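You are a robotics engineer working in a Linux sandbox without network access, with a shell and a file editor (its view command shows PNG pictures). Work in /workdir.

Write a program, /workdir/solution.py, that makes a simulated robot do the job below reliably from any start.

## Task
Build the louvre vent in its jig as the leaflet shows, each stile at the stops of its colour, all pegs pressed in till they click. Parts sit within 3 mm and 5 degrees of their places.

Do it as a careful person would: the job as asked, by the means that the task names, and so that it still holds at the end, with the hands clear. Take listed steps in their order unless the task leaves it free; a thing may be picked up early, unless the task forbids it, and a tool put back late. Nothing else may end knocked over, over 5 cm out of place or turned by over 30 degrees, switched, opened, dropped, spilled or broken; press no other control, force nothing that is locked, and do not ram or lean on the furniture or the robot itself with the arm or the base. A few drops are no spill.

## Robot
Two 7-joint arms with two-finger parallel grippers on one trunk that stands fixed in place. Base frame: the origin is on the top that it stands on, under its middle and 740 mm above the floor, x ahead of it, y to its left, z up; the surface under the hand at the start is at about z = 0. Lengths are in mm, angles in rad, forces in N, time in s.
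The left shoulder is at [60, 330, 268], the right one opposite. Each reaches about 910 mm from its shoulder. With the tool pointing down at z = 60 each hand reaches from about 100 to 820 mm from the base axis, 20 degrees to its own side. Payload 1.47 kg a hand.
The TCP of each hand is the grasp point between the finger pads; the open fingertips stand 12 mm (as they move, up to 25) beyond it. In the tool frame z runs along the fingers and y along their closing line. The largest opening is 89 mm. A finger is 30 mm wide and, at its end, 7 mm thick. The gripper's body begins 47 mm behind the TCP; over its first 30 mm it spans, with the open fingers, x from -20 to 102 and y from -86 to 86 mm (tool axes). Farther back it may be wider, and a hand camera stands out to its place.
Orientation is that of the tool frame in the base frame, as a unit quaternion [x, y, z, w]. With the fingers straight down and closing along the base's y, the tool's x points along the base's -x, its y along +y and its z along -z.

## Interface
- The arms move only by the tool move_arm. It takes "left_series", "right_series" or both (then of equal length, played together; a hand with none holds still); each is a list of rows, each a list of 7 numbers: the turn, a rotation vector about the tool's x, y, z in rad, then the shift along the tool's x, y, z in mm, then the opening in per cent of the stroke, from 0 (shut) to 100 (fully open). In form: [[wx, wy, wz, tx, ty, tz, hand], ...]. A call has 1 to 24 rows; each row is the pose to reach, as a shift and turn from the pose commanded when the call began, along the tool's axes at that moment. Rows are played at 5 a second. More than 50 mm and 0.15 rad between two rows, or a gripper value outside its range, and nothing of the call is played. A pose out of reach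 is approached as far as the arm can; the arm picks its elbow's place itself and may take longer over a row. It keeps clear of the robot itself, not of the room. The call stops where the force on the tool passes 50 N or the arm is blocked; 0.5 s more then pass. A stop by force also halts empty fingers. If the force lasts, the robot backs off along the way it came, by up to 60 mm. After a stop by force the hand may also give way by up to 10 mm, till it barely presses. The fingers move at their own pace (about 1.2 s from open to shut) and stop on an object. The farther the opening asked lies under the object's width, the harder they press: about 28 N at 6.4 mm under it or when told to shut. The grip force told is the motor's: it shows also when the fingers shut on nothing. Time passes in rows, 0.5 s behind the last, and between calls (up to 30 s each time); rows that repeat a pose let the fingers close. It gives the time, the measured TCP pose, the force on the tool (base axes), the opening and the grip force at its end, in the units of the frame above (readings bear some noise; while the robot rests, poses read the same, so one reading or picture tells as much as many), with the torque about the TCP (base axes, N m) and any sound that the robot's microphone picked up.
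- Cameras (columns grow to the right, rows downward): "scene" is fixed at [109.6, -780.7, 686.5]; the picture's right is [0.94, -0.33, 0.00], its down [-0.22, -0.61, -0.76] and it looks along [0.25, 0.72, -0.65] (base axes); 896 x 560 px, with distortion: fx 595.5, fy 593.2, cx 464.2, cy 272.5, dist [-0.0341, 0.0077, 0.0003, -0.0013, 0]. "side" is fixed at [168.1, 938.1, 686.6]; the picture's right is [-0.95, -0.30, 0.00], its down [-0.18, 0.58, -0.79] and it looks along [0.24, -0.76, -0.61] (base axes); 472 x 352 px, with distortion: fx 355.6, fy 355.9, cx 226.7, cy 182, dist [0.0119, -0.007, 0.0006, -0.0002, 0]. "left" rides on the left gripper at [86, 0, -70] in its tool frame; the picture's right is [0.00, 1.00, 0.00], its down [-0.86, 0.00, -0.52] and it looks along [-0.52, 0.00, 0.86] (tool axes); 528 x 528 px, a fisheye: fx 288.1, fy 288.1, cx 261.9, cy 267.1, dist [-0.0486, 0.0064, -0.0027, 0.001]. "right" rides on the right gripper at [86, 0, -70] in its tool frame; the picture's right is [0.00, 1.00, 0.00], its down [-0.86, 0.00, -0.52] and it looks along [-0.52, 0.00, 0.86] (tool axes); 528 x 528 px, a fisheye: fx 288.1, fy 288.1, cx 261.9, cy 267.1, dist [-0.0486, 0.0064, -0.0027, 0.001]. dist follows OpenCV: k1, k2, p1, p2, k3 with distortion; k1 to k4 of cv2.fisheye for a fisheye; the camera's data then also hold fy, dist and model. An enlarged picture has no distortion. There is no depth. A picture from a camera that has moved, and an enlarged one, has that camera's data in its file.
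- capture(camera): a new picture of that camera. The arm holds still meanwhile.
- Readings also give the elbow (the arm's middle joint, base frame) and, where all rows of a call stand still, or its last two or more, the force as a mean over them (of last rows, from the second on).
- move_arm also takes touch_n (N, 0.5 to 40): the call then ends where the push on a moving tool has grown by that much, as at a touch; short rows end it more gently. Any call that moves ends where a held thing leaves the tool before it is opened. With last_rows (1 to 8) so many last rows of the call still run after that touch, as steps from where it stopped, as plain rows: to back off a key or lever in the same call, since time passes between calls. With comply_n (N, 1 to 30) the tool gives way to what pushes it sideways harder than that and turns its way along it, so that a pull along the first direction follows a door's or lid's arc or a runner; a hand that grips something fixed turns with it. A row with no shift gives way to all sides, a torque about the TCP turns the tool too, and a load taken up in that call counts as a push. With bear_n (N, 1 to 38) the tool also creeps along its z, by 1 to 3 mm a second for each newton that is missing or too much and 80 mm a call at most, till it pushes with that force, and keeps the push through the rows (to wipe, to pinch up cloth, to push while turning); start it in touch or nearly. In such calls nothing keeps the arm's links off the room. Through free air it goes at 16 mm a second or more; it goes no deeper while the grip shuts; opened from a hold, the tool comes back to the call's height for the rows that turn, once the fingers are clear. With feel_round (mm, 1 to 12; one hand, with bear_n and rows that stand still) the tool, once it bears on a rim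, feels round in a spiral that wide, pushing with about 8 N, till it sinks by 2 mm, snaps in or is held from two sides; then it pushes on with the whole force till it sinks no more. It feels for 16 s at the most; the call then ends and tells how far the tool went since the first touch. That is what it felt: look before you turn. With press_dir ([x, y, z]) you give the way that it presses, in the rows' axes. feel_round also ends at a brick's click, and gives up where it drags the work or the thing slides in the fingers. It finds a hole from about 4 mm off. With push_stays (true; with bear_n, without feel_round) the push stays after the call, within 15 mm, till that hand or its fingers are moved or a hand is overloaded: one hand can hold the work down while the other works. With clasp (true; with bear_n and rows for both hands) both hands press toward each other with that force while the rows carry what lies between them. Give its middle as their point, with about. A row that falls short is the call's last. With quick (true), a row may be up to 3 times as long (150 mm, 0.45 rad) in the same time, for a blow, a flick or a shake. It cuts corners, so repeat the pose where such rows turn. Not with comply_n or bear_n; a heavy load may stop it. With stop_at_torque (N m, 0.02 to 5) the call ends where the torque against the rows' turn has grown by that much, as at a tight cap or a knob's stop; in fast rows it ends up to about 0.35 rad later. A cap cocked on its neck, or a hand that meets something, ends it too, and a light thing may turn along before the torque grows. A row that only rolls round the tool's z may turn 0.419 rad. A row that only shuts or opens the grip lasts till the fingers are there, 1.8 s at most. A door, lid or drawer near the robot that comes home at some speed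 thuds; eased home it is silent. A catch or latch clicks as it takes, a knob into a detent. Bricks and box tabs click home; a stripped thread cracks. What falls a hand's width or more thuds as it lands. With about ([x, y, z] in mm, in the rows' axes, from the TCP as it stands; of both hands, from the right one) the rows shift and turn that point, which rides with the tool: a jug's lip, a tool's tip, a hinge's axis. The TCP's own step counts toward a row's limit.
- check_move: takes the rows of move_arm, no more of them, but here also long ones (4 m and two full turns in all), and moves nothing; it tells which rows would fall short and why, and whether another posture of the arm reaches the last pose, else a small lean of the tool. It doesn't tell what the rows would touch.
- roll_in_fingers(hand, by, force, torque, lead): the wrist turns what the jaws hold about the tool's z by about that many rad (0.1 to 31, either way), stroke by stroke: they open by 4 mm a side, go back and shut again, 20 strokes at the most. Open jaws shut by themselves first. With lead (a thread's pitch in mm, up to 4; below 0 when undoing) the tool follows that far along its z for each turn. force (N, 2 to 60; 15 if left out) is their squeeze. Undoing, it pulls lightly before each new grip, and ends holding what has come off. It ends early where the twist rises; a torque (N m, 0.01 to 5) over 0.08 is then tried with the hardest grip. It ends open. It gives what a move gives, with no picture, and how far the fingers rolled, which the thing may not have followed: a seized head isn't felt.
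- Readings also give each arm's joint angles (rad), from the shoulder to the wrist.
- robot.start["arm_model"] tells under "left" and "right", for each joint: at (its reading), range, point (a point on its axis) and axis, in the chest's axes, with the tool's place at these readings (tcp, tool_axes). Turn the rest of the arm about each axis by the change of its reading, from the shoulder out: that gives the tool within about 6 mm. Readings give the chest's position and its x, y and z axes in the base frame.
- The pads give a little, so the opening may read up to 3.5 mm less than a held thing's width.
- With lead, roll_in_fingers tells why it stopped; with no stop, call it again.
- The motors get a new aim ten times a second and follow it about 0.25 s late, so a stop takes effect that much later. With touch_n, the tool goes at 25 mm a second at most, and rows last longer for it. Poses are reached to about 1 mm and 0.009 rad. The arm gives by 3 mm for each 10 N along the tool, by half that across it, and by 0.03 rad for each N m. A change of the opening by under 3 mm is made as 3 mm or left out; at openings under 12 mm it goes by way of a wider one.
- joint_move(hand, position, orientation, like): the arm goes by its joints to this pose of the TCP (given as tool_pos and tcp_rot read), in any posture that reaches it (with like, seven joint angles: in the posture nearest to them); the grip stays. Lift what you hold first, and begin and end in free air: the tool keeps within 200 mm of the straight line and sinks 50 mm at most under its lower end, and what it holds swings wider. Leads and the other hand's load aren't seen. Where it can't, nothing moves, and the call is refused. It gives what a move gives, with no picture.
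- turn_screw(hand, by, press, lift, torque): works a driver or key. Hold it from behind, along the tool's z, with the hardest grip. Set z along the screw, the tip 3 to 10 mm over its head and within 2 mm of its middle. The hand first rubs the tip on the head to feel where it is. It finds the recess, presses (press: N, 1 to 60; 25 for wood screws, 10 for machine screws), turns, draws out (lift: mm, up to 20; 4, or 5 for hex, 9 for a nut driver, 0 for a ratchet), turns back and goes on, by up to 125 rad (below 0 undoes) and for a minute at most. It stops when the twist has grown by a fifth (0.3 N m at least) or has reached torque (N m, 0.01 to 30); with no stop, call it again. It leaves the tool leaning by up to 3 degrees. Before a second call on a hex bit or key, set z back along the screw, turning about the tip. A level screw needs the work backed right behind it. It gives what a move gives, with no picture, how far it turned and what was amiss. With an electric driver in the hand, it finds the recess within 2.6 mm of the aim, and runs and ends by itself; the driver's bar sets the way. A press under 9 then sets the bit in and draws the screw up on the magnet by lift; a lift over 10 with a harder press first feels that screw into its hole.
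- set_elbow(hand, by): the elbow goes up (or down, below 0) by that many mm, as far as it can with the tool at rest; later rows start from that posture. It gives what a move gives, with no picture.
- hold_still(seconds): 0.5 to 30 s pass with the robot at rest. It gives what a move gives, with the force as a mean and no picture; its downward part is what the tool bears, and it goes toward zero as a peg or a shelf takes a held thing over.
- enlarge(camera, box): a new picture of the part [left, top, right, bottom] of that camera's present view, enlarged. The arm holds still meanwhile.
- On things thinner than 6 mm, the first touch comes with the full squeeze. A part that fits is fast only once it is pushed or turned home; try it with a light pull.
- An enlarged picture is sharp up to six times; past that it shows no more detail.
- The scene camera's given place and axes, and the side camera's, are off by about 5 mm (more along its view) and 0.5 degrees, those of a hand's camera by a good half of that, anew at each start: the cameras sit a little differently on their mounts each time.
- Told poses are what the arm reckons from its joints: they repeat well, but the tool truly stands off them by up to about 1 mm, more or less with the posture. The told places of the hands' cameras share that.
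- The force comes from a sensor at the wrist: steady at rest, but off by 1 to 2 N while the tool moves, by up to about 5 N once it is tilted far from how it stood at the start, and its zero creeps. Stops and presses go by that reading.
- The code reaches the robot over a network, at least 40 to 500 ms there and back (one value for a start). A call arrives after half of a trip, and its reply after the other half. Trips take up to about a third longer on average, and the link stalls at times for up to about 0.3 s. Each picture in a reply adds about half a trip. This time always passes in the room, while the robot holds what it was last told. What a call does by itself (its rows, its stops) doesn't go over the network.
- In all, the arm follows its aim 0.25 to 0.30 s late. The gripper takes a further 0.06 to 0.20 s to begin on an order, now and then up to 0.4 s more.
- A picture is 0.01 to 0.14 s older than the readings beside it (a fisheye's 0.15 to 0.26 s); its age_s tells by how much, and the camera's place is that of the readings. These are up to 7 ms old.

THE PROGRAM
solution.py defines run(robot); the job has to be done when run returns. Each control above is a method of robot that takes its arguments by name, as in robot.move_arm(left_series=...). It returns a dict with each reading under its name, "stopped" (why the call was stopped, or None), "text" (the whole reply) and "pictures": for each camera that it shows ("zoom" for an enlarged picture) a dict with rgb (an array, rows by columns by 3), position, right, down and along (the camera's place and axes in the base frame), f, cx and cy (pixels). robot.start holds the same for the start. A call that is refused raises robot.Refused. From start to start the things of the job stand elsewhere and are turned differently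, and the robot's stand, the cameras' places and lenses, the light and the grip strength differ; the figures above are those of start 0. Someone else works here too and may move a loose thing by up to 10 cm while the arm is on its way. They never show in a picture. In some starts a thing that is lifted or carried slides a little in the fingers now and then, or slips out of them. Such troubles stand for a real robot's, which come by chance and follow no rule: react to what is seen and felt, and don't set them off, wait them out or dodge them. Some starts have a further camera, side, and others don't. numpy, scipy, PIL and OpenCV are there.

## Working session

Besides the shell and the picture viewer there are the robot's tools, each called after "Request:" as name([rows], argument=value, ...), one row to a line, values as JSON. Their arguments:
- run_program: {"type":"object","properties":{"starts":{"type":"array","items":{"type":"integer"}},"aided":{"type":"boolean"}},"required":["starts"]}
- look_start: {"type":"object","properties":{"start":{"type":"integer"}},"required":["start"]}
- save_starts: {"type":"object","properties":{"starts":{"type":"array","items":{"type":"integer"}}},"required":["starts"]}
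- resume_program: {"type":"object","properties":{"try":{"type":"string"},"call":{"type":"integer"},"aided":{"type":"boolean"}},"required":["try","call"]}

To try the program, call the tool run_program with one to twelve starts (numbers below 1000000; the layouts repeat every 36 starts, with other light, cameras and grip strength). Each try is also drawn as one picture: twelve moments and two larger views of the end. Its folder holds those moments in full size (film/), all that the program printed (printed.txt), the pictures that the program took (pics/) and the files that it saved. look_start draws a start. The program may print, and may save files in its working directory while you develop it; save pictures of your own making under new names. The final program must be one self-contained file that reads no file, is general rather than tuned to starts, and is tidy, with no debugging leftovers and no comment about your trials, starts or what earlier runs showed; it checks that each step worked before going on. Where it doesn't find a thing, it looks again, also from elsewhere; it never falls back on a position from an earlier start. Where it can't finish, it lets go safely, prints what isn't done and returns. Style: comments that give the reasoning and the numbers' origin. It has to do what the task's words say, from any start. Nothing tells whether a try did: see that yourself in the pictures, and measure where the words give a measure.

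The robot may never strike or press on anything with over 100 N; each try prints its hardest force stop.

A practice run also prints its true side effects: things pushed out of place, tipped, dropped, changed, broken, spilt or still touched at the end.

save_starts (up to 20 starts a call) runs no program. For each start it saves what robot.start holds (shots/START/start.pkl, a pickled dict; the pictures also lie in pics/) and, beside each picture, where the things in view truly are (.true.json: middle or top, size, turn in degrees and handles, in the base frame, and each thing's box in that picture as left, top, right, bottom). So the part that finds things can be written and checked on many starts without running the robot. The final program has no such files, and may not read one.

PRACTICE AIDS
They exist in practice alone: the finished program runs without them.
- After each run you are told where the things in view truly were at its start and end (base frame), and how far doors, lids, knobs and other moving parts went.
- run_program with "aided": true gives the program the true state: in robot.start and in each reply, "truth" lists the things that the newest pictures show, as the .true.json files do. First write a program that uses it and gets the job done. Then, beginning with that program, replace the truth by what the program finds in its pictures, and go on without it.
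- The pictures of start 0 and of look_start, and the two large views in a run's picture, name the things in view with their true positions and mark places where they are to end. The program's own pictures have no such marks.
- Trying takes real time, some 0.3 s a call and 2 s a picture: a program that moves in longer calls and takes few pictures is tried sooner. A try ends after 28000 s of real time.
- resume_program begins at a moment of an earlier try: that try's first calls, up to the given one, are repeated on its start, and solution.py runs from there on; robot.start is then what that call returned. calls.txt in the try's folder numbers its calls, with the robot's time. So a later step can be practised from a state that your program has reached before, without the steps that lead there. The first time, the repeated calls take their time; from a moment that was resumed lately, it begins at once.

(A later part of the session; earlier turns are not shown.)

```bash
cd /workdir && cat src/d_find.py src/e_arm.py
```

```text
# ---------------------------------------------------------------------------------------------
# Finding: a picture is laid flat at the height of a part's top, and searched for that top
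# ---------------------------------------------------------------------------------------------

def bench_tint(rgb):
    """The bench's colour in a picture from above it: that of the darker third of the middle."""
    pixels = np.asarray(rgb, float)[40:280, 100:430].reshape(-1, 3)
    return np.median(pixels[pixels.sum(1) <= np.percentile(pixels.sum(1), 35)], axis=0)


def ramp(values, zero, one):
    return np.clip((values - zero) / (one - zero), 0, 1)


class Plan:
    """What a view shows of the level z around a point, as a map of edges and colours."""

    BEARINGS = 12

    def __init__(self, view, centre, radius, z, grain):
        self.z, self.grain, self.eye = z, grain, view.eye - (*centre[:2], 0)
        ticks = np.arange(-radius, radius, grain)
        self.corner = np.array(centre[:2], float) - radius
        x, y = np.meshgrid(ticks + centre[0], ticks + centre[1], indexing="ij")
        points = np.stack([x, y, 0 * x + z], -1)
        self.seen = view.sees(points)
        fine = view.focal[0] * grain / max(view.eye[2] - z, 50)      # picture pixels to a cell
        self.rgb = view.sample(cv2.GaussianBlur(view.rgb, (0, 0), max(0.4 * fine, 0.3)), view.pixels(points))
        self.colours = self.colour_maps(view.tint)

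    def colour_maps(self, tint):
        """How well each cell has each colour. Ratios to the bench's take out the camera's cast."""
        red, green, blue = np.moveaxis(np.log((cv2.GaussianBlur(self.rgb, (0, 0), 0.8) + 2) / tint), -1, 0)
        warm, yellow, light = red - green, green - blue, (red + green + blue) / 3

        def disc(size):
            return cv2.getStructuringElement(cv2.MORPH_ELLIPSE, (int(size / self.grain) | 1,) * 2)

        floor = np.percentile(light[self.seen], 20) if self.seen.any() else 0
        # The bench's own brightness near each cell: a mean over the cells that are about as dark.
        bench = (self.seen & (np.abs(light - floor) < 0.35)).astype(np.float32)
        total, weight = (cv2.GaussianBlur(values, (0, 0), 20 / self.grain) for values in (light * bench, bench))
        shade = (total + 0.01 * floor) / (weight + 0.01) - light
        maps = {
            "red": ramp(warm, 0.4, 0.6),
            "blue": ramp(yellow, -0.25, -0.45),
            "brown": ramp(warm, 0.09, 0.17) * ramp(warm, 0.6, 0.45) * ramp(yellow, 0.0, 0.08),
            "tan": ramp(warm, 0.13, 0.07) * ramp(yellow, -0.02, 0.05) * ramp(light - floor, 0.2, 0.45),
            "pale": ramp(warm, 0.3, 0.22) * ramp(yellow, 0.04, 0.13) * ramp(light - floor, 0.4, 0.7),
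            "white": ramp(yellow, 0.06, 0.0) * ramp(yellow, -0.4, -0.3) * ramp(light - floor, 0.3, 0.6),
            "bench": ramp(light - floor, 0.45, 0.3),
            "dark": ramp(cv2.morphologyEx(light, cv2.MORPH_BLACKHAT, disc(16)), 0.1, 0.3),
            # A black peg has a highlight along its middle, so its flanks and shadow count for it.
            "black": cv2.dilate(ramp(shade, 0.03, 0.2) * ramp(warm, 0.2, 0.1) * ramp(yellow, -0.45, -0.3), disc(12)),
        }
        return {name: (values * self.seen).astype(np.float32) for name, values in maps.items()}

    def edge_maps(self):
        """For each bearing of an edge's normal, how strong such an edge is in or next to a cell."""
        log = cv2.GaussianBlur(np.log(self.rgb + 25), (0, 0), 0.8)
        dx, dy = np.gradient(log, axis=(0, 1))
        xx, xy, yy = (dx * dx).sum(-1), (dx * dy).sum(-1), (dy * dy).sum(-1)
        inner = ndimage.binary_erosion(self.seen, iterations=3)
        maps = []
        for angle in np.arange(self.BEARINGS) * np.pi / self.BEARINGS:
            power = np.maximum((xx - yy) * np.cos(2 * angle) + 2 * xy * np.sin(2 * angle), 0)
            strength = (power / (power + 0.06 ** 2) * inner).astype(np.float32)
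            maps.append(cv2.GaussianBlur(cv2.dilate(strength, np.ones((2, 2))), (0, 0), 0.8))
        return maps

    def cells(self, points):
        return np.round((points[..., :2] - self.corner) / self.grain).astype(int)

    def outline(self, shape, place):
        """The shape's edges near this level, as the eye would see them in the middle of the plan:
        where they fall on the level, and the bearings of their normals."""
        points, tangents = shape.edges(apply(inv(place), self.eye))
        ends = apply(place, np.array([points, points + tangents]))
        ends = ends[:, (np.abs(ends[0, :, 2] - self.z) < 9.5) & (np.abs(ends[1, :, 2] - ends[0, :, 2]) < 0.8)]
        rays = ends[:, ::max(1, ends.shape[1] // 70)] - self.eye
        points, ahead = self.eye + rays * (self.z - self.eye[2]) / rays[..., 2:]
        normals = np.arctan2(*(ahead - points).T[1::-1]) + np.pi / 2
        return points, np.round(normals / np.pi * self.BEARINGS).astype(int) % self.BEARINGS

    def search(self, shape, rest, yaw_step):
        """Places of a shape that lies as in the pose rest but for x, y and yaw, the likeliest first."""
        patches = [(colour, apply(rest, spots)) for colour, spots in shape.patches]
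        patches = [(colour, spots[::1 + len(spots) // 8]) for colour, spots in patches
                   if abs(spots[0, 2] - self.z) < 12]
        size, pad = len(self.seen), int((shape.radius + 40) / self.grain)
        edges = [np.pad(values, pad) for values in self.edge_maps()]
        colours = {colour: np.pad(self.colours[colour], pad) for colour, _ in patches}

        def mean_over(maps, spots):
            total = np.zeros((size, size), np.float32)
            for values, (i, j) in zip(maps, np.round(spots[:, :2] / self.grain).astype(int) + pad):
                total += values[i:i + size, j:j + size]
            return total / max(len(spots), 1)

        best, best_yaw = np.zeros((size, size), np.float32), np.zeros((size, size))
        upright = shape.symmetric and abs(rest[2, 2]) > 0.9
        for yaw in np.arange(0, np.pi if upright else 2 * np.pi, yaw_step):
            spin = turn(EZ, yaw)
            points, bearings = self.outline(shape, spin @ rest)
            score = mean_over([edges[k] for k in bearings], points)
            score *= 0.1 + sum(mean_over(itertools.repeat(colours[colour]), apply(spin, spots))
                               for colour, spots in patches) / max(len(patches), 1)
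            best_yaw[score > best] = yaw
            best = np.maximum(best, score)
        body = shape.body(2.0)
        while best.max() > 0.12:
            i, j = np.unravel_index(best.argmax(), best.shape)
            place = flat(*(self.corner + self.grain * np.array([i, j])), 0, best_yaw[i, j]) @ rest
            yield place
            for a, b in np.unique(np.vstack([self.cells(apply(place, body)), (i, j)]), axis=0):
                best[max(a - 2, 0):max(a + 3, 0), max(b - 2, 0):max(b + 3, 0)] = 0

    def looks_like(self, shape, place, over=min):
        """How well the patches that are in sight have their colours: the worst of them, 0 to 1."""
        marks = []
        for colour, spots in shape.patches:
            spots = apply(place, spots)
            i, j = np.clip(self.cells(spots), 0, len(self.seen) - 1).T
            if abs(spots[0, 2] - self.z) < 12 and self.seen[i, j].mean() > 0.5:
                marks.append(self.colours[colour][i, j][self.seen[i, j]].mean())
        return over(marks) if len(marks) > len(shape.patches) / 3 else 0.0


# ---------------------------------------------------------------------------------------------
# One arm. It takes and gives poses in the jig's frame, once it has been told where that is.
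# ---------------------------------------------------------------------------------------------

class Arm:
    WRIST = 220.0       # the wrist lies about this far behind the TCP
    GIVE = np.array([0.15, 0.15, 0.3])      # mm for each newton, along the tool's axes

    def __init__(self, robot, side):
        self.robot, self.side = robot, side
        self.origin, self.mount = np.eye(4), np.eye(4)
        self.clicks = 0
        self.read(robot.start)
        self.aim, self.trust, self.opening = self.told, 1, self.gap
        chest = pose(robot.start["chest position"], np.array(robot.start["chest axes"]).T)
        self.told_shoulder = apply(chest, robot.start["arm_model"][side]["point"][1])
        picture = robot.start["pictures"][side]
        self.tint = bench_tint(picture["rgb"])
        self.first_view = self.view_of(picture)
        self.camera = inv(self.told) @ self.first_view.told
        self.load = self.grip = None        # the thing in the fingers, and the tool's pose in it
        self.width = 0.0                    # what the opening read when it was gripped
        self.taken_from = None

    def read(self, reply):
        def reading(name):
            return np.array(reply[f"{self.side}_{name}"], float)

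        self.told = pose(reading("tool_pos"), Rotation.from_quat(reading("tcp_rot")).as_matrix())
        self.force, self.gap, self.elbow = reading("force"), float(reading("finger_gap")), reading("elbow")
        self.stopped = reply["stopped"]
        self.clicks += any(sound in str(reply.get("heard")) for sound in ("snap", "click"))

    @property
    def tool(self):
        return inv(self.origin) @ self.told

    @property
    def aimed(self):
        return inv(self.origin) @ self.aim

    @property
    def shoulder(self):
        return apply(inv(self.origin), self.told_shoulder)

    def posture(self, tool):
        """The tool's lean, its yaw, the last joint's twist, and the wrist as seen from the shoulder.

        The last joint ends where the camera points back at the shoulder, so the yaw is counted
        on from the opposite side: a way between two such yaws never passes that end.
        """
        fingers = tool[:3, 2]
        lean = unit(np.cross(-EZ, fingers)) * np.arccos(np.clip(-fingers[2], -1, 1))
        wrist = tool[:3, 3] - self.WRIST * fingers - self.shoulder
        outward = np.arctan2(wrist[1], wrist[0]) - np.pi
        twist = wrap(yaw_of(turn(-lean) @ tool @ DOWN) - outward)
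        return lean, outward + twist, twist, wrist

    def strain(self, tool):
        """How awkward a pose is: 0 in the middle of the arm's ranges, infinite well outside."""
        _, _, twist, wrist = self.posture(tool)
        out, far = np.hypot(*wrist[:2]), np.linalg.norm(wrist)
        # check_move finds an upright tool in reach from about 190 to 710 mm off the shoulder.
        if out < 165 or far > 745 or abs(twist) > 2.9:
            return np.inf
        return max(0, 250 - out) / 20 + max(0, far - 520) / 50 + max(0, abs(twist) - 2) * 3 + abs(twist) / 10

    def between(self, poses, stride, swing):
        """Poses from the first to the last, by way of the others, at most stride mm and swing rad apart."""
        path = []
        for start, end in zip(poses, poses[1:]):
            (lean0, yaw0), (lean1, yaw1) = self.posture(start)[:2], self.posture(end)[:2]
            angle = np.hypot(np.linalg.norm(lean1 - lean0) * 1.3, yaw1 - yaw0)
            count = int(np.ceil(max(apart(start, end) / stride, angle / swing, 1)))
            for part in np.arange(1, count + 1) / count:
                path.append(pose(start[:3, 3] + part * (end[:3, 3] - start[:3, 3]))
                            @ turn(lean0 + part * (lean1 - lean0))
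                            @ turn(EZ, yaw0 + part * (yaw1 - yaw0)) @ DOWN)
        return path

    def rows(self, path):
        rows, last = [], np.zeros(3)
        for tool in path:
            spin, way = np.split(to_six(inv(self.aimed) @ tool), 2)
            # Past half a turn a rotation vector flips, and the arm would read that as turning back.
            last = min(spin, spin - 2 * np.pi * unit(spin), key=lambda vector: np.linalg.norm(vector - last))
            rows.append([*last.tolist(), *way.tolist(), min(100.0, self.opening / FULL_GAP * 100)])
        return {self.side + "_series": rows}

    def reaches(self, poses):
        path = self.between([self.aimed, *poses], 2000, 1.2)
        try:
            return "fall short" not in self.robot.check_move(**self.rows(path))["text"]
        except self.robot.Refused:
            return False

    def move(self, *poses, opening=None, stride=40.0, **how):
        """Go through the poses. False if a touch or a force stopped the arm."""
        self.opening = self.opening if opening is None else float(opening)
        path = self.between([self.aimed, *poses], stride, 0.12)
        for first in range(0, len(path), 24):
            part = path[first:first + 24]
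            self.read(self.robot.move_arm(**self.rows(part), **how))
            # Rows count from the last aim, which is not told. It is known as long as moves run
            # to their end; after a stop it is guessed from the pose and the force. Each pose
            # reached in free air then refines it: their mean evens out the joints' coarse steps.
            self.aim = self.origin @ part[-1]
            if self.stopped or "bear_n" in how:
                self.aim, self.trust = self.told @ shift(*(-self.GIVE * (self.force @ self.told[:3, :3]))), 0
            elif apart(self.aim, self.told) > 4 and np.linalg.norm(self.force) < 6:
                self.aim, self.trust = self.told, 0
            elif np.linalg.norm(self.force) < 3 and not how:
                self.trust = min(self.trust + 1, 6)
                self.aim = self.aim @ from_six(to_six(inv(self.aim) @ self.told) / self.trust)
            if self.load and self.gap < self.width - 3:
                raise Trouble(f"the {self.load.shape.name} slipped out of the fingers")
            if self.stopped:
                return False
        return True

    def set_gap(self, opening):
        self.move(self.aimed, opening=opening)

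    def raise_elbow(self):
        """Turns of the tool drag the elbow aside and down, until joints come to their ends."""
        wrist = apply(self.told, (0, 0, -self.WRIST)) - self.told_shoulder
        elbow = self.elbow - self.told_shoulder
        if abs(unit(np.cross(EZ, wrist)) @ unit(elbow - unit(wrist) * (unit(wrist) @ elbow))) > 0.35:
            self.read(self.robot.set_elbow(hand=self.side, by=250))

    def view_of(self, picture):
        fingers = [(self.tool @ middle, half + 1.0) for middle, half in hand_boxes(self.gap)[:8]]
        return View(picture, inv(self.origin), self.mount, fingers, self.tint)

    def look(self, points=None):
        """A new picture; an enlarged one of the points, if some are given."""
        if points is None:
            return self.view_of(self.robot.capture(camera=self.side)["pictures"][self.side])
        pixels = self.first_view.project(apply(inv(self.tool @ self.camera), points))
        width = self.first_view.rgb.shape[1]
        half = np.clip(np.ptp(pixels, axis=0).max() / 2 + 15, width / 12, width / 3)
        middle = np.clip((pixels.min(0) + pixels.max(0)) / 2, half + 1, width - half - 1)
        frame = np.round(np.r_[middle - half, middle + half]).astype(int).tolist()
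        return self.view_of(self.robot.enlarge(camera=self.side, box=frame)["pictures"]["zoom"])
```

```bash
cd /workdir && cat src/f_bench.py
```

```text
# ---------------------------------------------------------------------------------------------
# The bench: what stands on it, and how a hand gets about without touching it
# ---------------------------------------------------------------------------------------------

class Thing:
    def __init__(self, shape, place, fixed=False):
        self.shape, self.place = shape, place
        self.fixed = fixed      # part of the room, or already in its place in the vent
        self.clicked = False

    @property
    def middle(self):
        return apply(self.place, self.shape.middle)

    @property
    def standing(self):
        return self.place[2, 2] > 0.9

    def solids(self, grow=0.0):
        return self.shape.solids(self.place, grow)


# How a thing can rest: its pose but for x, y and yaw, the height of its top, and the share of its
# edges that a true find shows (look-alikes stay below it).
Rest = namedtuple("Rest", "pose top share")
RESTS = {
    RED_STILE: [Rest(np.eye(4), 40, 0.6)],
    BLUE_STILE: [Rest(np.eye(4), 40, 0.6)],
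    RAIL: [Rest(np.eye(4), 40, 0.62)],
    SLAT: [Rest(shift(z=30), 52, 0.55)],
    BLOCK: [Rest(np.eye(4), BLOCK_TOP, 0.6)],
    BEAD: [Rest(np.eye(4), 12, 0.65)],
    CORNER_PEG: [Rest(shift(z=5) @ turn(EY, np.pi / 2) @ shift(z=-27), 5, 0.52)],
    BUTTON_PEG: [Rest(shift(7, 0, 7.85) @ turn(EY, np.radians(79)) @ shift(z=-26), 6, 0.52),    # on tip and head
                 Rest(shift(7, 0, 8) @ turn(EY, np.pi / 2) @ shift(z=-26), 8, 0.52)],           # on its head's side
}
KIT = {RED_STILE: 1, BLUE_STILE: 1, RAIL: 2, SLAT: 5, BLOCK: 1, BEAD: 2, CORNER_PEG: 4, BUTTON_PEG: 4}


def in_axes_of(place, turns, shifts):
    """A spread that is given about and along the bench's axes, in the axes of a thing."""
    mix = place[:3, :3].T ** 2
    return np.sqrt(np.r_[mix @ np.square(turns), mix @ np.square(shifts)])


class Bench:
    def __init__(self, robot):
        self.both = [Arm(robot, side) for side in ("right", "left")]
        self.arms = self.both           # those that can work at the jig
        self.back = np.inf              # the hands keep in front of this x
        self.active = None
        self.things = []
        self.lost_at = np.zeros(3)      # where a thing was last known to be before it went missing

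    def all(self, shape, fixed=None):
        return [thing for thing in self.things if thing.shape is shape and fixed in (None, thing.fixed)]

    def solids(self, *but):
        return [one for thing in self.things if thing not in but and thing.shape is not POST
                for one in thing.solids(-0.25)]

    # ----- Getting about

    def room(self, tool, gap, but=None, load=()):
        """How far the hand, and the boxes that it carries, stay from all other things."""
        boxes = [*hand_boxes(gap), *load]
        middles = np.array([(tool @ middle)[:3, 3] for middle, _ in boxes])
        spans = np.array([np.abs((tool @ middle)[:3, :3]) @ half for middle, half in boxes])
        # Only the fingers may come down to the bench itself.
        room = min(60, (middles - spans)[4:, 2].min(), self.back - (middles + spans)[:, 0].max())
        for thing in self.things:
            if thing is not but and np.linalg.norm(thing.place[:3, 3] - tool[:3, 3]) < thing.shape.radius + 330:
                centre = apply(inv(tool), thing.place[:3, 3])[None]
                near = [one for one in (load if thing.shape is POST else boxes)
                        if distances(centre, [one])[0] < thing.shape.radius + room]
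                if near:
                    room = min(room, distances(apply(inv(tool) @ thing.place, thing.shape.skin), near).min())
                if near and room < 12:      # a finger's corner may point between the skin's points
                    room = min(room, distances(apply(tool, finger_corners(gap)), thing.solids()).min())
        return room

    def route(self, arm, goal, gap):
        """Up, across and down: the lowest way that keeps 25 mm from everything, else the freest."""
        load = arm.load.shape.solids(inv(arm.grip)) if arm.load else ()
        start, routes = arm.aimed, []
        for height, round_about in itertools.product((110, 140, 170, 230, 340), (False, True)):
            way = [shift(z=max(0, height - end[2, 3])) @ end for end in (start, goal)]
            if round_about:
                # Half way there, 380 mm from the shoulder: clear of the arm's foot and the leaflet.
                steps = arm.between(way, 20, 0.1)
                hub = steps[len(steps) // 2]
                out = hub[:2, 3] - arm.shoulder[:2]
                way.insert(1, shift(*(380 * unit(out) - out)) @ hub)
            steps = arm.between(way, 35, 0.3)[:-1]
            room = min([self.room(tool, gap, arm.load, load) for tool in steps], default=60)
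            cramped = min([np.hypot(*arm.posture(tool)[3][:2]) for tool in steps], default=200) < 170
            routes.append((min(room, 25) - 10 * cramped, -len(routes), way))
            if routes[-1][0] == 25:
                break
        return [tool for tool in max(routes)[2] if apart(tool, start) > 1 and apart(tool, goal) > 1] + [goal]

    def travel(self, arm, goal, opening=None):
        self.use(arm)
        way = self.route(arm, goal, max(arm.gap, opening or 0))
        if not arm.move(*way, goal, opening=opening):       # the last pose twice, to come to rest
            raise Trouble(f"the {arm.side} hand was stopped on its way: {arm.stopped}")
        arm.raise_elbow()
        if apart(arm.tool, goal) > 2.5 or angle_apart(arm.tool, goal) > 0.03:
            arm.move(goal, goal)
            if apart(arm.tool, goal) > 2.5 or angle_apart(arm.tool, goal) > 0.03:
                raise Trouble(f"the {arm.side} hand fell short of its aim")

    def park(self, arm):
        """Out to the arm's own side, 330 mm up: higher than the leaflets, clear of the other arm."""
        side = 1 if arm.side == "left" else -1
        place = flat(arm.told_shoulder[0] + 260, arm.told_shoulder[1] + 190 * side, 330, 0.6 * side + np.pi)
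        goal = inv(arm.origin) @ place @ DOWN
        if apart(arm.tool, goal) > 20:
            arm.move(*self.route(arm, goal, arm.gap))
            arm.raise_elbow()

    def use(self, arm):
        """One arm works at a time."""
        if arm is not self.active:
            for other in self.both:
                if other is not arm:
                    self.park(other)
            self.active = arm

    def view_pose(self, arm, point, distance, yaw, slant):
        """The camera looks at the point from that far, slant rad off the plumb line."""
        tool = turn(EZ, yaw) @ turn(EY, np.arctan2(-arm.camera[0, 2], arm.camera[2, 2]) - slant) @ DOWN
        return pose(point - distance * (tool @ arm.camera)[:3, 2] - (tool @ arm.camera)[:3, 3]) @ tool

    def look_over(self, point, height):
        """Bring a camera over a point, or as near to that as a hand gets. Returns its arm, or None."""
        options = []
        for arm, yaw, back in itertools.product(self.arms, np.arange(12) * np.pi / 6, (0, 70, 140, 210)):
            spot = point[:2] + back * unit(arm.shoulder[:2] + (380, 0) - point[:2])
            # The hand hides what lies far toward the fingers, so the point is kept 12 degrees
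            # from the camera's plumb line.
            tool = flat(*spot, height + CAMERA_AT[2], yaw) @ shift(CAMERA_AT[0] - 0.2 * height) @ DOWN
            cost = arm.strain(tool) + back / 25 + 2.5 * (arm is not self.active) + angle_apart(arm.tool, tool) / 4
            options.append((cost, len(options), arm, tool))
        for cost, _, arm, tool in sorted(options):
            if cost < np.inf and self.room(tool, FULL_GAP) > 25:
                self.use(arm)
                if arm.reaches([tool]):
                    self.travel(arm, tool, FULL_GAP)
                    return arm
        return None

    # ----- The jig, and each camera's calibration on it

    def jig_views(self):
        """The pictures from the start, then new ones from high up, near and far from each shoulder."""
        for arm in self.arms:
            yield arm.first_view
        for arm, (x, y) in itertools.product(self.arms, ((340, -200), (340, 100), (480, -100))):
            side = 1 if arm.side == "left" else -1
            self.travel(arm, flat(*(arm.shoulder[:2] + (x, y * side)), 380, np.pi) @ DOWN, FULL_GAP)
            yield arm.look()

    def find_jig(self):
        """From here on, all poses are in the jig's frame."""
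        for view in self.jig_views():
            plan = Plan(view, view.eye + 100 * view.frame[:3, 2], 420, PLATE, 2.0)
            for guess in itertools.islice(plan.search(JIG, np.eye(4), 0.04), 2):
                guess = max(guess, guess @ HALF_TURN, key=lambda place: plan.looks_like(JIG, place, np.mean))
                place, share = fit([view], JIG, guess, [0.005, 0.005, 0.04, 5, 5, 4], 5)
                if share > 0.55 and plan.looks_like(JIG, place, np.mean) > 0.3:
                    origin = flat(*place[:2, 3], 0, yaw_of(place))
                    for arm in self.arms:
                        arm.origin = origin
                    feet = [(0, 0)] + [arm.told_shoulder[:2] for arm in self.arms]
                    self.things = [Thing(JIG, np.eye(4), True)]
                    self.things += [Thing(POST, inv(origin) @ shift(*foot), True) for foot in feet]
                    return
        raise Trouble("the jig was not found")

    def find_leaflet(self):
        """It is the one tall thing near the work. Until it is found, the hands stay above it."""
        for spot in ((60, 0), (100, -150), (100, 150)):
            arm = self.look_over(np.array(spot, float), 420)
            if arm is None:
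                continue
            view = arm.look()
            plan = Plan(view, (150, spot[1]), 400, 0, 3.0)
            for guess in itertools.islice(plan.search(LEAFLET, np.eye(4), 0.03), 3):
                place, share = fit([view], LEAFLET, guess, [0.002, 0.03, 0.04, 20, 20, 1], 18)
                if share > 0.78:
                    self.things.append(Thing(LEAFLET, place, True))
                    self.back = place[0, 3] + LEAFLET_FOOT      # a wall stands somewhere behind it
                    return
        raise Trouble("the leaflet was not found")

    def calibrate(self, arm):
        """The camera's true place on the hand, and the jig's in this arm's reckoning.

        The jig is measured from several sides and slants. Only the right camera place makes all
        these measurements agree. False if the arm does not get to enough of these views.
        """
        outward = np.arctan2(*-arm.shoulder[1::-1]) + np.pi
        cameras, jigs = [], []
        for twist, slant in ((1.7, 0.15), (1.7, 0.85), (0, 0.55), (0, 0.1), (-1.7, 0.15), (-1.7, 0.85)):
            tools = [self.view_pose(arm, PLATE * EZ + np.r_[out * unit(-arm.shoulder[:2]), 0], 270, outward + twist, slant)
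                     for out in (0, 50, -50, 100)]
            tool = min(tools, key=arm.strain)
            if arm.strain(tool) == np.inf or self.room(tool, FULL_GAP) < 25:
                continue
            self.use(arm)
            if not arm.reaches([tool]):
                continue
            self.travel(arm, tool, FULL_GAP)
            view, others = arm.look(), self.solids(*self.all(JIG))
            place, _ = fit([view], JIG, np.eye(4), [0.02] * 3 + [8] * 3, 10, others)
            place, share = fit([view], JIG, place, [0.02] * 3 + [8] * 3, 2, others)
            if share > 0.45:
                cameras.append(view.told)
                jigs.append(inv(view.frame) @ place)
        if len(jigs) < 4:
            return False

        def misses(twelve):
            mount, origin = from_six(twelve[:6]), arm.origin @ from_six(twelve[6:])
            errors = [to_six(inv(origin) @ camera @ mount @ jig) / ([0.002] * 3 + [0.4] * 3)
                      for camera, jig in zip(cameras, jigs)]
            return np.concatenate([*errors, twelve[:6] / ([0.006] * 3 + [4] * 3)])

        twelve = np.zeros(12)
        for loss in ("soft_l1", "cauchy"):      # the second all but ignores a view that was misread
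            twelve = optimize.least_squares(misses, twelve, x_scale=([0.01] * 3 + [1] * 3) * 2, loss=loss, f_scale=2).x
        arm.mount, arm.origin = from_six(twelve[:6]), arm.origin @ from_six(twelve[6:])
        note("calib", arm.side, len(jigs), twelve[:3] * 1000, twelve[3:6], twelve[6:9] * 1000, twelve[9:], np.abs(misses(np.r_[twelve[:6], np.zeros(6)]))[:-6].reshape(-1, 6).max(1))
        return True

    # ----- The loose parts

    def guesses_for(self, view, thing):
        """Poses near a resting thing's own to start fits from, since a fit may catch a wrong edge."""
        shape = thing.shape
        if not isinstance(shape, Peg):
            return [thing.place @ shift(y=aside) for aside in (0, 3.5, -3.5, 7, -7)]
        if thing.standing:
            return [thing.place @ shift(x, y) for x, y in itertools.product((0, 2.5, -2.5), repeat=2)]
        # A lying peg rolls, and its shadow is as dark as itself: it is searched for anew.
        plan, middle = Plan(view, thing.middle, 2 * shape.length * 0.55, thing.middle[2], 0.6), shift(z=shape.length / 2)
        finds = []
        for rest in RESTS[shape]:
            places = itertools.islice(plan.search(shape, rest.pose, 0.07), 4)
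            finds += [place @ middle for place in places if apart(place @ middle, thing.place @ middle) < 15][:1]
        if shape is CORNER_PEG:     # its two ends look much alike
            finds += [place @ turn(EX, np.pi) for place in finds]
        return [place @ shift(y=aside) @ turn(EX, swing) @ inv(middle)
                for aside in (0, 1.3, -1.3, 2.6, -2.6) for swing in (0, 0.08, -0.08) for place in finds] or [thing.place]

    def measure(self, view, thing, reach, widely=False, but=None):
        """Fit a resting thing anew. Returns its pose and the share of its edges that were found."""
        spin = min(0.1, reach / thing.shape.radius)
        spread = in_axes_of(thing.place, (0.01, 0.01, spin), (reach, reach, 1.0))
        if thing.shape is SLAT:
            spread[[0, 1, 5]] = 0.06, 0, 1.5        # its slot in the rack lets it lean, but holds it level
        guesses = self.guesses_for(view, thing) if widely else [thing.place]
        return best_fit(view, thing.shape, guesses, spread, reach, self.solids(thing, but))

    def overlaps(self, shape, place):
        points = apply(place, shape.skin)
        return [thing for thing in self.things
                if (thing.shape, shape) != (RACK, SLAT) and (distances(points, thing.solids()) < -1.5).mean() > 0.03]

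    def look_at(self, arm, thing):
        if isinstance(thing.shape, Peg):
            return arm.look(apply(thing.place, thing.shape.body(1e4) * 1.3))
        return arm.look()

    def search(self, arm, view, shape, centre, radius):
        """Add to the known things what the view shows of this shape."""
        small = isinstance(shape, Peg)
        for rest in RESTS[shape]:
            plan, known = Plan(view, centre, radius, rest.top, 1.25 if small else 2.0), self.solids()
            guesses = (Thing(shape, guess) for guess in plan.search(shape, rest.pose, 0.13 if small else 0.04))
            guesses = (thing for thing in itertools.islice(guesses, 60)
                       if not hidden(np.array([[*thing.middle[:2], rest.top]]), view.eye, known)[0])
            finds = []
            for thing in itertools.islice(guesses, KIT[shape] + 4):
                thing.place, share = self.measure(view, thing, 2.0 if small else 5.0)
                looks = plan.looks_like(shape, thing.place)
                in_sight = view.sees(apply(thing.place, shape.skin)).mean()
                note("cand", shape.name, thing.middle, share, looks, in_sight) if share > 0.4 and looks > 0.1 else 0
                if share > (0.42 if small else rest.share) and looks > 0.25 and in_sight > 0.85 and thing.middle[0] < self.back:
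                    finds.append((share + looks / 4, len(finds), thing))
            for _, _, thing in sorted(finds, reverse=True):
                if len(self.all(shape)) == KIT[shape] or self.overlaps(shape, thing.place):
                    continue
                if small:
                    # A peg is only some 30 pixels long, and shadows pass for one. Enlarged, they don't.
                    close = self.look_at(arm, thing)
                    thing.place, share = self.measure(close, thing, 1.5, widely=True)
                    note("close", thing.middle, share)
                    show(close, [thing], "close")
                    if share < rest.share or self.overlaps(shape, thing.place):
                        continue
                self.things.append(thing)

    def search_block(self):
        """Which pegs stand in the block's holes."""
        for block in self.all(BLOCK):
            arm = self.look_over(block.middle, 210)
            view = arm.look(np.vstack([apply(shift(z=z) @ block.place, BLOCK.body(1e4)) for z in (0, 38)]))
            block.place = max((self.measure(view, Thing(BLOCK, block.place @ spin), 4.0, but=block) for spin in (np.eye(4), HALF_TURN)),
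                              key=lambda result: result[1])[0]
            top = np.median(view.brightness(apply(block.place, [(x, 0, BLOCK_TOP) for x in BLOCK_HOLES])))
            for x, y in itertools.product(BLOCK_HOLES, (18, -18)):
                foot = block.place @ shift(x, y, BLOCK_FLOOR)
                # A pale peg fills its hole with light; a black one shows by its outline.
                light = np.median(view.brightness(apply(foot, lattice(box(-2, 2, -2, 2, 12, 12), 2)))) / top
                share = fit([view], BUTTON_PEG, foot, [0.03, 0.03, 0, 0.7, 0.7, 0.7], 1.5, block.solids(-0.25))[1]
                shape = CORNER_PEG if y > 0 and light > 0.45 else BUTTON_PEG if share > 0.5 else None
                note("hole", x, y, light, share)
                if shape in self.missing(KIT) and self.overlaps(shape, foot) in ([], [block]):
                    self.things.append(Thing(shape, foot))

    def missing(self, shapes):
        return [shape for shape in shapes if len(self.all(shape)) < KIT[shape]]

    def survey(self, shapes, near, height, looks):
        """Look over a point, then over the bench round it, until nothing of these shapes is missing."""
        grid = np.array(list(itertools.product((-120, 60, 240), (-440, -250, 0, 250, 440))), float)
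        near = np.array(near[:2], float)
        spots = sorted((spot for spot in grid if np.linalg.norm(spot - near) > 60),
                       key=lambda spot: np.linalg.norm(spot - near))
        for spot in [near, *spots][:looks]:
            if not self.missing(shapes):
                break
            arm = self.look_over(spot, height)
            view = arm and arm.look()
            for shape in self.missing(shapes) if arm else ():
                self.search(arm, view, shape, spot, 1.1 * height)
```

```bash
cd /workdir && cat src/g_steps.py
```

```text
# ---------------------------------------------------------------------------------------------
# Grips: the tool's pose in a thing's frame. The fingers always close along the thing's y.
# ---------------------------------------------------------------------------------------------

Grip = namedtuple("Grip", "tool width opening cost")


def fingers_at(point, yaw, lean, width):
    """The tool that closes square to yaw, leans toward yaw, and has its fingertips' lowest edge
    level with the point. Both ways round: with the camera behind and in front."""
    ends = shift(*point) @ turn(EZ, yaw) @ shift(z=15 * abs(np.sin(lean))) @ turn(EY, lean)
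    return [ends @ flip @ DOWN @ shift(z=-fingertip(width)) for flip in (np.eye(4), HALF_TURN)]


def bar_grips(thing):
    """From above and across a long part: by its middle, or off it and leaning where room is short."""
    width, level, play, furthest = {RED_STILE: (32, 18, 14, 60), BLUE_STILE: (32, 18, 14, 60), RAIL: (30, 27, 14, 45),
                                    BEAD: (32, 1.8, 14, 75), SLAT: (8, 2, 8.5, 40)}[thing.shape]
    grips = []
    for along, lean, spare in itertools.product(np.linspace(-furthest, furthest, 5), (0, -0.25, 0.25), (play, 5)):
        cost = abs(along) / 30 + abs(lean) * 8 + 3 * (spare < play)
        grips += [Grip(tool @ shift(-12 * (thing.shape is SLAT)), width, width + spare, cost) for tool in fingers_at((along, 0, level), 0, lean, width)]
    return grips


def standing_grips(peg):
    """From above, by the top of a peg that stands in a hole."""
    level = peg.shape.length - 11
    return [Grip(tool, peg.shape.width, peg.shape.width + 10, abs(lean) * 8)
            for yaw, lean in itertools.product(np.arange(6) * np.pi / 6, (0, -0.25, 0.25))
            for tool in fingers_at((0, 0, level), yaw, lean, peg.shape.width)]


def lying_grips(peg, along, level, leans, width):
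    """Across a lying peg, so that the fingertips' edge crosses its axis that far from its tip."""
    point, axis = apply(peg.place, along * EZ), peg.place[:3, 2]
    yaw, grips = np.arctan2(axis[1], axis[0]), []
    for lean, spare in itertools.product(leans, (10, 5)):
        # The fingertips' lowest corner is at level, and the crossing that far up along their edge.
        up = min((point[2] - level) / max(np.sin(lean), 0.01), 30)
        middle = flat(*point[:2], level, yaw) @ shift((up - 15) * np.cos(lean))
        tool = fingers_at(middle[:3, 3], yaw, lean, width)[0]
        grips.append(Grip(inv(peg.place) @ tool, width, width + spare, abs(lean - max(leans)) * 4 + (spare < 10)))
    return grips


def fitting_grips(thing):
    """The grips with which a part can go into its seat."""
    if not isinstance(thing.shape, Peg):
        return bar_grips(thing)
    if thing.standing:
        return standing_grips(thing)
    return lying_grips(thing, thing.shape.length - 13.5, 1.5, (0.85, 0.72, 0.6), thing.shape.width)


def carrying_grips(thing):
    """All the grips with which a part can at least be moved.

    A lying peg may touch a wall. Then the very edges of the pads have to do: across its thick
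    end, across its shaft alone, or on its two ends.
    """
    if not isinstance(thing.shape, Peg) or thing.standing:
        return fitting_grips(thing)
    peg, axis = thing.shape, thing.place[:3, 2]
    holds = [(peg.length - 7 + along, 0, 0, peg.width, abs(along) / 8) for along in (0, -12, 12)]
    holds += [(along, 0, 0, 2 * peg.profile[1, 1], 2) for along in (8, 0)]
    holds += [(peg.length / 2, aside, np.pi / 2, peg.length, 2.5 + abs(aside) / 8) for aside in (0, -9, 9)]
    grips = []
    for (along, aside, across, width, cost), lean, (askew, spare, extra) in itertools.product(
            holds, (0, -0.3, 0.3, -0.55, 0.55), ((0, 10, 0), (0, 5, 1), (0.45, 11, 5), (-0.45, 11, 5))):
        if askew and across:
            continue        # pads that come askew turn a peg by its sides, but squeeze it out by its ends
        yaw = np.arctan2(axis[1], axis[0]) + across + askew
        point = apply(flat(*apply(thing.place, along * EZ)[:2], 1.2, yaw), aside * EX)
        tools = [inv(thing.place) @ tool for tool in fingers_at(point, yaw, lean, width)]
        if distances(apply(inv(tools[0]), peg.skin), hand_boxes(width + spare)).min() > 1:
            grips += [Grip(tool, width, width + spare, cost + extra + abs(lean) * 4) for tool in tools]
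    return grips


def pressing_grips(peg):
    """The shut fingertips on a peg's top."""
    return [Grip(tool @ shift(z=15 * abs(np.tan(lean))), 0, 0, abs(lean) * 16)
            for yaw, lean in itertools.product(np.arange(6) * np.pi / 6, (0, -0.2, 0.2))
            for tool in fingers_at((0, 0, peg.shape.length), yaw, lean, 0)]


def squared(measured, planned):
    """The grip once the pads have shut: they centre a thing and turn it parallel to themselves."""
    closing = planned[:3, 1]
    position = measured[:3, 3] + closing * (closing @ (planned[:3, 3] - measured[:3, 3]))
    return pose(position) @ turn(np.cross(measured[:3, 1], closing)) @ pose(rotation=measured[:3, :3])


def turns_of(shape, seat):
    """All the poses in which a part fills its seat."""
    count = 12 if isinstance(shape, Peg) else 2 if shape.symmetric else 1
    return [seat @ turn(EZ, 2 * np.pi * k / count) for k in range(count)]


class Job(Bench):

    # ----- Taking

    def awkward(self, arm, tool, gap, thing):
        strain = arm.strain(tool)
        room = self.room(tool, gap, thing) if strain < np.inf else 0
        return strain + max(0, 5 - room) if room > 0.5 else np.inf

    def seat_for(self, arm, thing, grip, width, seats):
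        """Of the seats, the one that this arm serves best with this grip; None if there is none."""
        costs = [self.awkward(arm, seat @ grip, width + 6, thing) for seat in seats]
        for k in np.argsort(costs)[:3]:
            if costs[k] < np.inf and arm.reaches([shift(z=60) @ seats[k] @ grip, seats[k] @ grip]):
                return seats[k]
        return None

    def plan(self, thing, grips, seats):
        """An arm and a grip that can both take the thing and bring it to one of the seats."""
        options = []
        for arm, grip in itertools.product(self.arms, grips):
            cost = (grip.cost + 1 * (arm is not self.active) + arm.strain(thing.place @ grip.tool)
                    + min(arm.strain(seat @ grip.tool) for seat in seats))
            options.append((cost, len(options), arm, grip))
        # Room is slow to reckon, so it is added only for options that could still be the best.
        checked = []
        for bound, k, arm, grip in sorted(options) + [(np.inf, -1, None, None)]:
            while checked and min(checked)[0] <= bound:
                checked.sort()
                _, _, best_arm, best = checked.pop(0)
                self.use(best_arm)
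                tool = thing.place @ best.tool
                if (best_arm.reaches([tool @ shift(z=-70), tool])
                        and self.seat_for(best_arm, thing, best.tool, best.width, seats) is not None):
                    return best_arm, best
            if bound == np.inf:
                return None
            cost = (grip.cost + 1 * (arm is not self.active) + self.awkward(arm, thing.place @ grip.tool, grip.opening, thing))
            if cost < np.inf:
                cost += min(self.awkward(arm, seat @ grip.tool, grip.width + 6, thing) for seat in seats)
            if cost < np.inf:
                checked.append((cost, k, arm, grip))

    def lose(self, thing, why):
        self.things.remove(thing)
        self.lost_at = thing.middle
        return Trouble(f"the {thing.shape.name} {why}")

    def confirm(self, arm, thing, reach, widely=False):
        """Measure a resting thing from where the hand is. False if it is not there any more."""
        view = self.look_at(arm, thing)
        place, share = self.measure(view, thing, reach, widely)
        note("confirm", thing.shape.name, arm.side, share, to_six(inv(thing.place) @ place))
        show(view, [Thing(thing.shape, place)], "take")
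        if share > (0.3 if thing.shape is CORNER_PEG else 0.5):
            thing.place = place
            return True
        return False

    def take(self, thing, arm, grip):
        """Look at the thing from 70 mm before it, feel the way down, look again, grip and lift."""
        note("take", to_six(grip.tool), grip[1:])
        self.travel(arm, thing.place @ grip.tool @ shift(z=-70), grip.opening)
        if not self.confirm(arm, thing, 1.5 if thing.shape is BUTTON_PEG else 4.0, widely=True):
            raise self.lose(thing, "is not where it was seen")
        tool = thing.place @ grip.tool
        arm.move(tool @ shift(z=-45), tool, tool, touch_n=6)
        if apart(arm.tool, tool) > 2.5 or not self.confirm(arm, thing, 1.0):
            arm.move(tool @ shift(z=-70))
            raise self.lose(thing, "did not come between the fingers")
        arm.set_gap(0)
        if not grip.width - 4.5 < arm.gap < grip.width + 2:
            arm.set_gap(grip.opening)
            arm.move(tool @ shift(z=-70))
            raise self.lose(thing, "was not gripped")
        arm.load, arm.width, arm.taken_from = thing, arm.gap, thing.place
        arm.grip = squared(inv(thing.place) @ arm.tool, grip.tool)
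        way_out = thing.place[:3, 2] if thing.shape is SLAT else EZ
        arm.move(pose(35 * way_out) @ arm.aimed, stride=12)

    # ----- Putting

    def vent(self):
        """The jig and all that is built into it so far, as one shape."""
        vent = Shape("vent")
        for thing in self.things:
            if thing.fixed and thing.shape not in (POST, LEAFLET, RACK):
                vent.add(apply(thing.place, thing.shape.points), thing.shape.tangents @ thing.place[:3, :3].T)
                vent.boxes += thing.solids()
        return vent

    def sight(self, view, others):
        """Where the vent appears in this view. The arm's own errors change with its posture."""
        seen, share = fit([view], self.vent(), np.eye(4), [0.003, 0.003, 0.004, 1.2, 1.2, 1.2], 2.5, others)
        note("sight", share, to_six(seen))
        return seen

    def hold_over(self, arm, hover, holder=None):
        """Hold the load at hover, and see how it sits in the fingers and where the vent is."""
        thing = arm.load
        if thing.shape is SLAT:
            # Its end is as pale as the lit wood under it, so it is held out over the dark bench.
            hover = hover @ shift(50 * np.sign(arm.grip[0, 0]))
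        self.travel(arm, hover @ arm.grip)
        thing.place = arm.tool @ inv(arm.grip)
        view = self.look_at(arm, thing)
        turns, shifts = (np.sqrt(arm.grip[:3, :3] ** 2 @ np.square(spread)) for spread in ((0.01, 0.06, 0.01), (3, 0.7, 2)))
        if thing.shape is SLAT:
            turns[1] = 0
        # Between the pads a thing can slide, and swivel about their closing line.
        slides = [shift(x, 0, z) for x, z in ((0, 0), (5, 0), (-5, 0), (0, 4), (0, -4), (0, 8), (10, 0), (-10, 0))]
        swivels = [turn(EY, angle) for angle in (0.1, -0.1, 0.2, -0.2) if thing.shape is not SLAT]
        guesses = [arm.tool @ slip @ inv(arm.grip) for slip in slides + swivels]
        place, share = best_fit(view, thing.shape, guesses, np.r_[turns, shifts], 3.0, enough=0.7)
        note("held", share, to_six(inv(thing.place) @ place))
        if share < (0.4 if isinstance(thing.shape, Peg) else 0.5):
            raise Trouble(f"the {thing.shape.name} is not in the fingers as it was")
        thing.place, arm.grip = place, inv(place) @ arm.tool
        seen = self.sight(view, thing.solids(0.5))
        if holder:
            place, share = fit([view], holder.shape, seen @ holder.place, [0.001, 0.001, 0.005, 1, 1, 0.2], 1.5,
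                               thing.solids(0.5) + [(seen @ m, h) for m, h in self.solids(holder, thing)])
            note("holder", share, to_six(inv(seen @ holder.place) @ place))
            seen = place @ inv(holder.place)
        show(view, [thing, Thing(self.vent(), seen)], "held")
        return seen

    def let_go(self, arm):
        thing = arm.load
        thing.place = arm.tool @ inv(arm.grip)
        arm.load = None
        arm.set_gap(arm.width + 7)
        arm.move(arm.aimed @ shift(z=-25), stride=12)

    def lay_down(self, arm, place, hover=35):
        """Set the load down by touch, at a place where it can rest."""
        thing = arm.load
        self.travel(arm, shift(z=hover) @ place @ arm.grip)
        arm.move(shift(z=-2) @ place @ arm.grip, stride=5, touch_n=4)
        self.let_go(arm)
        thing.place = place

    def inspect(self, arm, thing, seat):
        """Measure a part that was let go, against the vent. Returns how far it is off its seat."""
        self.travel(arm, arm.aimed @ shift(z=-35), FULL_GAP)
        view = self.look_at(arm, thing)
        seen = self.sight(view, thing.solids(0.5))
        place, share = fit([view], thing.shape, seen @ seat, [0.02, 0.02 * (thing.shape is not SLAT), 0.02] + [2] * 3, 3.0, [(seen @ m, h - 0.25) for m, h in self.vent().boxes] if isinstance(thing.shape, Peg) else ())
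        show(view, [Thing(thing.shape, place), Thing(self.vent(), seen)], "inspect")
        thing.place = inv(seen) @ place
        off = np.linalg.norm(apply(thing.place, thing.shape.body(1e4)) - apply(seat, thing.shape.body(1e4)), axis=1).max()
        note("inspect", thing.shape.name, share, to_six(inv(seat) @ thing.place), off)
        return off if share > 0.4 else np.inf

    def free_places(self, thing, grips_of, seats):
        """Places on the bare bench from which the thing could be brought to one of the seats."""
        rest = inv(shift(*thing.middle[:2])) @ thing.place
        others = [one for other in self.things if other is not thing for one in other.solids()]
        spots = np.array(list(itertools.product(range(-120, 121, 40), range(-440, 441, 40), [10])), float)
        clear = distances(spots, others) - thing.shape.radius
        options = []
        for spot, yaw in itertools.product(spots[np.argsort(-np.minimum(clear, 60) + np.linalg.norm(spots, axis=1) / 20)[:12]], np.arange(8) * np.pi / 4):
            place = flat(*spot[:2], 0, yaw) @ rest
            options.append((np.linalg.norm(spot - thing.middle) / 100, len(options), place))
        grips = grips_of(thing)
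        good = []
        for _, _, place in sorted(options):
            ways = [(grip.cost + arm.strain(place @ grip.tool) + min(arm.strain(seat @ grip.tool) for seat in seats), k, j)
                    for j, arm in enumerate(self.arms) for k, grip in enumerate(grips) if grip.cost == 0]
            cost, k, j = min(ways)
            if cost < 3 and self.room(place @ grips[k].tool, grips[k].opening, thing) > 12:
                good.append(place)
            if len(good) > 11:
                break
        return good

    def move_clear(self, thing, seats):
        """Lay a thing somewhere better, if no hand can grip it as its seat needs. False if that fails too."""
        places = self.free_places(thing, fitting_grips, seats)
        choice = places and self.plan(thing, carrying_grips(thing), places)
        if choice:
            arm, grip = choice
            self.take(thing, arm, grip)
            self.lay_down(arm, self.seat_for(arm, thing, arm.grip, grip.width, places))
        return bool(choice)

    def fetch(self, shape, seat):
        """Take a loose part. Returns the arm, and the seat turned as suits that arm."""
        self.survey([shape], self.lost_at, 300, 1 if self.all(shape, False) else 16)
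        loose, seats = sorted(self.all(shape, False), key=lambda thing: apart(thing.place, seat)), turns_of(shape, seat)
        if not loose:
            raise Trouble(f"no {shape.name} was found")
        for moved in (False, True):
            for thing in loose:
                choice = self.plan(thing, fitting_grips(thing), seats)
                if choice:
                    arm, grip = choice
                    self.take(thing, arm, grip)
                    return arm, self.seat_for(arm, thing, arm.grip, grip.width, seats)
            if moved or not any(self.move_clear(thing, seats) for thing in loose):
                break
        raise Trouble(f"no hand can bring the {shape.name} to its place")

    def lay_in(self, shape, seat, way):
        """way: the part's poses as it goes in, in the seat's frame; the first is where to look."""
        arm, turned = self.fetch(shape, seat)
        thing = arm.load
        way = [seat @ step @ inv(seat) @ turned for step in way]
        for _ in range(3):
            seen = self.hold_over(arm, way[0])
            arm.move(*[seen @ step @ arm.grip for step in way[:2]])
            arm.move(*[seen @ step @ arm.grip for step in way[2:]], stride=4, touch_n=12)
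            short = (inv(seen @ turned) @ arm.tool @ inv(arm.grip))[2, 3]
            note("in", to_six(inv(seen @ turned) @ arm.tool @ inv(arm.grip)), arm.force)
            if short < 3:
                break
            arm.move(seen @ turned @ shift(z=apart(way[0], turned)) @ arm.grip, stride=8)
        else:
            raise Trouble(f"the {shape.name} does not go into its seat")
        self.let_go(arm)
        if self.inspect(arm, thing, turned) > 3.5:
            raise Trouble(f"the {shape.name} is not in its seat")
        thing.fixed = True

    def put_stile(self, shape, side):
        self.lay_in(shape, flat(STILE_X * side, 0, PLATE, -np.pi / 2), [shift(z=22), shift(z=14), shift(z=-2.5)])

    def put_slat(self, k):
        ends = [apply(stile.place, (k * GROOVE_PITCH + GROOVE_MOUTH, 0, 40)) for stile in self.all(RED_STILE) + self.all(BLUE_STILE)]
        mouth = pose((ends[0] + ends[1]) / 2) @ turn(EZ, np.arctan2(*(ends[1] - ends[0])[1::-1]))
        seat = mouth @ turn(EX, np.pi / 4) @ shift(z=22 - GROOVE_LENGTH)
        way = [shift(x, y, z) @ turn(EY, tip) for x, y, z, tip in (
            (-1.5, 1.5, 68, 0.05), (-1.5, 1.5, 61, 0.05), (-1.5, 1.5, 52, 0.05), (1.5, 1.5, 52, 0.05), (1.5, 1.5, 48.5, 0),
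            (1.0, -0.8, 47.5, 0), (0, -0.6, 40, 0), (0, 0, 30, 0), (0, 0, -3, 0))]
        self.lay_in(SLAT, seat, way)

    def put_rail(self, side):
        out = 1.5 * side
        way = [shift(x, y * out, z) @ turn(EY, tip) for x, y, z, tip in (
            (-4, 1, 40, 0.08), (-4, 1, 32, 0.08), (-4, 1, 21, 0.08), (2, 1, 21, 0.08), (2, 1, 16, 0.02),
            (1, 0.5, 10, 0), (0, 0, 4, 0), (0, 0, -2.5, 0))]
        self.lay_in(RAIL, shift(0, RAIL_Y * side, PLATE), way)

    def put_bead(self, stile):
        self.lay_in(BEAD, stile.place @ shift(z=40), [shift(z=10), shift(z=5), shift(z=-1.5)])

    def put_peg(self, shape, holder, mouth):
        """Stand a peg in its hole, as deep as the fingers let it go."""
        arm, turned = self.fetch(shape, holder.place @ mouth @ shift(z=-10))
        peg, clicks = arm.load, arm.clicks
        mouth = inv(holder.place) @ turned @ shift(z=10)
        for feel in (False, True, True):
            hole = self.hold_over(arm, holder.place @ mouth @ shift(z=8), holder) @ holder.place @ mouth
            depth = min(apply(arm.grip, finger_corners(arm.gap))[:, 2].min() - 1.5, PEG_DEPTH[shape] - 11)
            arm.move(hole @ shift(z=3) @ arm.grip)
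            arm.move(hole @ shift(z=-depth) @ arm.grip, stride=3, touch_n=5)
            note("in", depth, to_six(inv(hole) @ arm.tool @ inv(arm.grip)), arm.force)
            if feel and (inv(hole) @ arm.tool @ inv(arm.grip))[2, 3] > 2 - min(depth, 24):
                arm.move(*[arm.aimed] * 3, bear_n=8, feel_round=3, press_dir=(-arm.aimed[2, :3]).tolist())
                note("felt", to_six(inv(hole) @ arm.tool @ inv(arm.grip)), arm.force)
                arm.move(arm.tool)
            if (inv(hole) @ arm.tool @ inv(arm.grip))[2, 3] < 3 - min(depth, 25):
                break
            arm.move(shift(z=8 + depth) @ arm.tool, stride=8)
        else:
            raise Trouble(f"the {shape.name} does not go into its hole")
        self.let_go(arm)
        peg.place = holder.place @ mouth @ shift(z=-depth)
        peg.fixed, peg.clicked = True, arm.clicks > clicks
        show(self.look_at(arm, peg), [peg], "freed")

    def press_peg(self, shape, holder, mouth):
        """Press a peg with the shut fingertips until it clicks."""
        seat = holder.place @ mouth @ shift(z=-PEG_DEPTH[shape])
        if not any(apart(peg.place, seat) < 30 for peg in self.all(shape, True)):
            self.put_peg(shape, holder, mouth)
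        peg = min(self.all(shape, True), key=lambda peg: apart(peg.place, seat))
        if peg.clicked:
            return
        choice = self.plan(peg, pressing_grips(peg), [seat])
        if choice is None:
            raise Trouble(f"no hand can press the {shape.name}")
        arm, grip = choice
        home = shift(z=seat[2, 3] - peg.place[2, 3]) @ peg.place @ grip.tool
        clicks = arm.clicks
        self.travel(arm, shift(z=26) @ home, 0)
        arm.move(shift(z=-3) @ home, stride=5, touch_n=3)
        note("touch", to_six(inv(home) @ arm.tool), arm.force)
        for force in (22, 38):
            if arm.stopped or force > 22:
                arm.move(*[arm.aimed] * 10, bear_n=force, comply_n=1)
                note("press", to_six(inv(home) @ arm.tool), arm.force, arm.clicks - clicks)
            proud = arm.tool[2, 3] - home[2, 3]
            if arm.clicks > clicks or not -2 < proud < 16:
                break
        arm.move(shift(z=28) @ home)
        peg.place, peg.clicked = shift(z=max(proud, 0)) @ seat, arm.clicks > clicks
        if not peg.clicked:
            if proud < -2:
                raise self.lose(peg, "is not in its hole")
            peg.fixed = proud < 16
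            raise Trouble(f"the {shape.name} did not click")

    def attempt(self, name, step):
        for _ in range(6):
            try:
                return step()
            except Trouble as trouble:
                print(f"{name}: {trouble}")
                for arm in self.arms:
                    if arm.load and arm.gap < arm.width - 3:
                        arm.load.place = arm.tool @ inv(arm.grip)
                        self.lose(arm.load, "")
                        arm.load = None
                    if arm.load:
                        arm.move(shift(z=50) @ arm.aimed)
                        self.lay_down(arm, arm.taken_from, 75)
        raise Trouble(name)

    def prepare(self):
        self.find_jig()
        self.arms = [arm for arm in self.both[::-1] if self.calibrate(arm)]
        if not self.arms:
            raise Trouble("no hand gets round the jig to measure it")
        self.find_leaflet()
        self.survey([RED_STILE, BLUE_STILE, RAIL], (0, -300), 380, 6)
        self.survey([SLAT, BLOCK, BEAD], (-40, 330), 360, 6)
        slats = self.all(SLAT)
        self.things.append(Thing(RACK, flat(*np.mean([slat.middle[:2] for slat in slats], 0), 0, yaw_of(slats[0].place)), True))
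        self.search_block()
        self.lost_at = self.all(BLOCK)[0].middle
        self.survey([BUTTON_PEG], self.lost_at, 300, 5)

    def steps(self):
        yield "look round", self.prepare
        yield "red stile", lambda: self.put_stile(RED_STILE, -1)
        yield "blue stile", lambda: self.put_stile(BLUE_STILE, 1)
        for k in range(-2, 3):
            yield f"slat {k + 3}", functools.partial(self.put_slat, k)
        for side in (-1, 1):
            yield "rail", functools.partial(self.put_rail, side)
        for step, rail, x in itertools.product((self.put_peg, self.press_peg), self.all(RAIL), (-STILE_X, STILE_X)):
            yield "corner peg", functools.partial(step, CORNER_PEG, rail, shift(x, 0, 40))
        for stile in self.all(RED_STILE) + self.all(BLUE_STILE):
            yield "cover bead", functools.partial(self.put_bead, stile)
        for step, bead, x in itertools.product((self.put_peg, self.press_peg), self.all(BEAD), (-BUTTON_Y, BUTTON_Y)):
            yield "button peg", functools.partial(step, BUTTON_PEG, bead, shift(x, 0, 12))

    def finish(self):
        for arm in self.both:
            self.park(arm)
```

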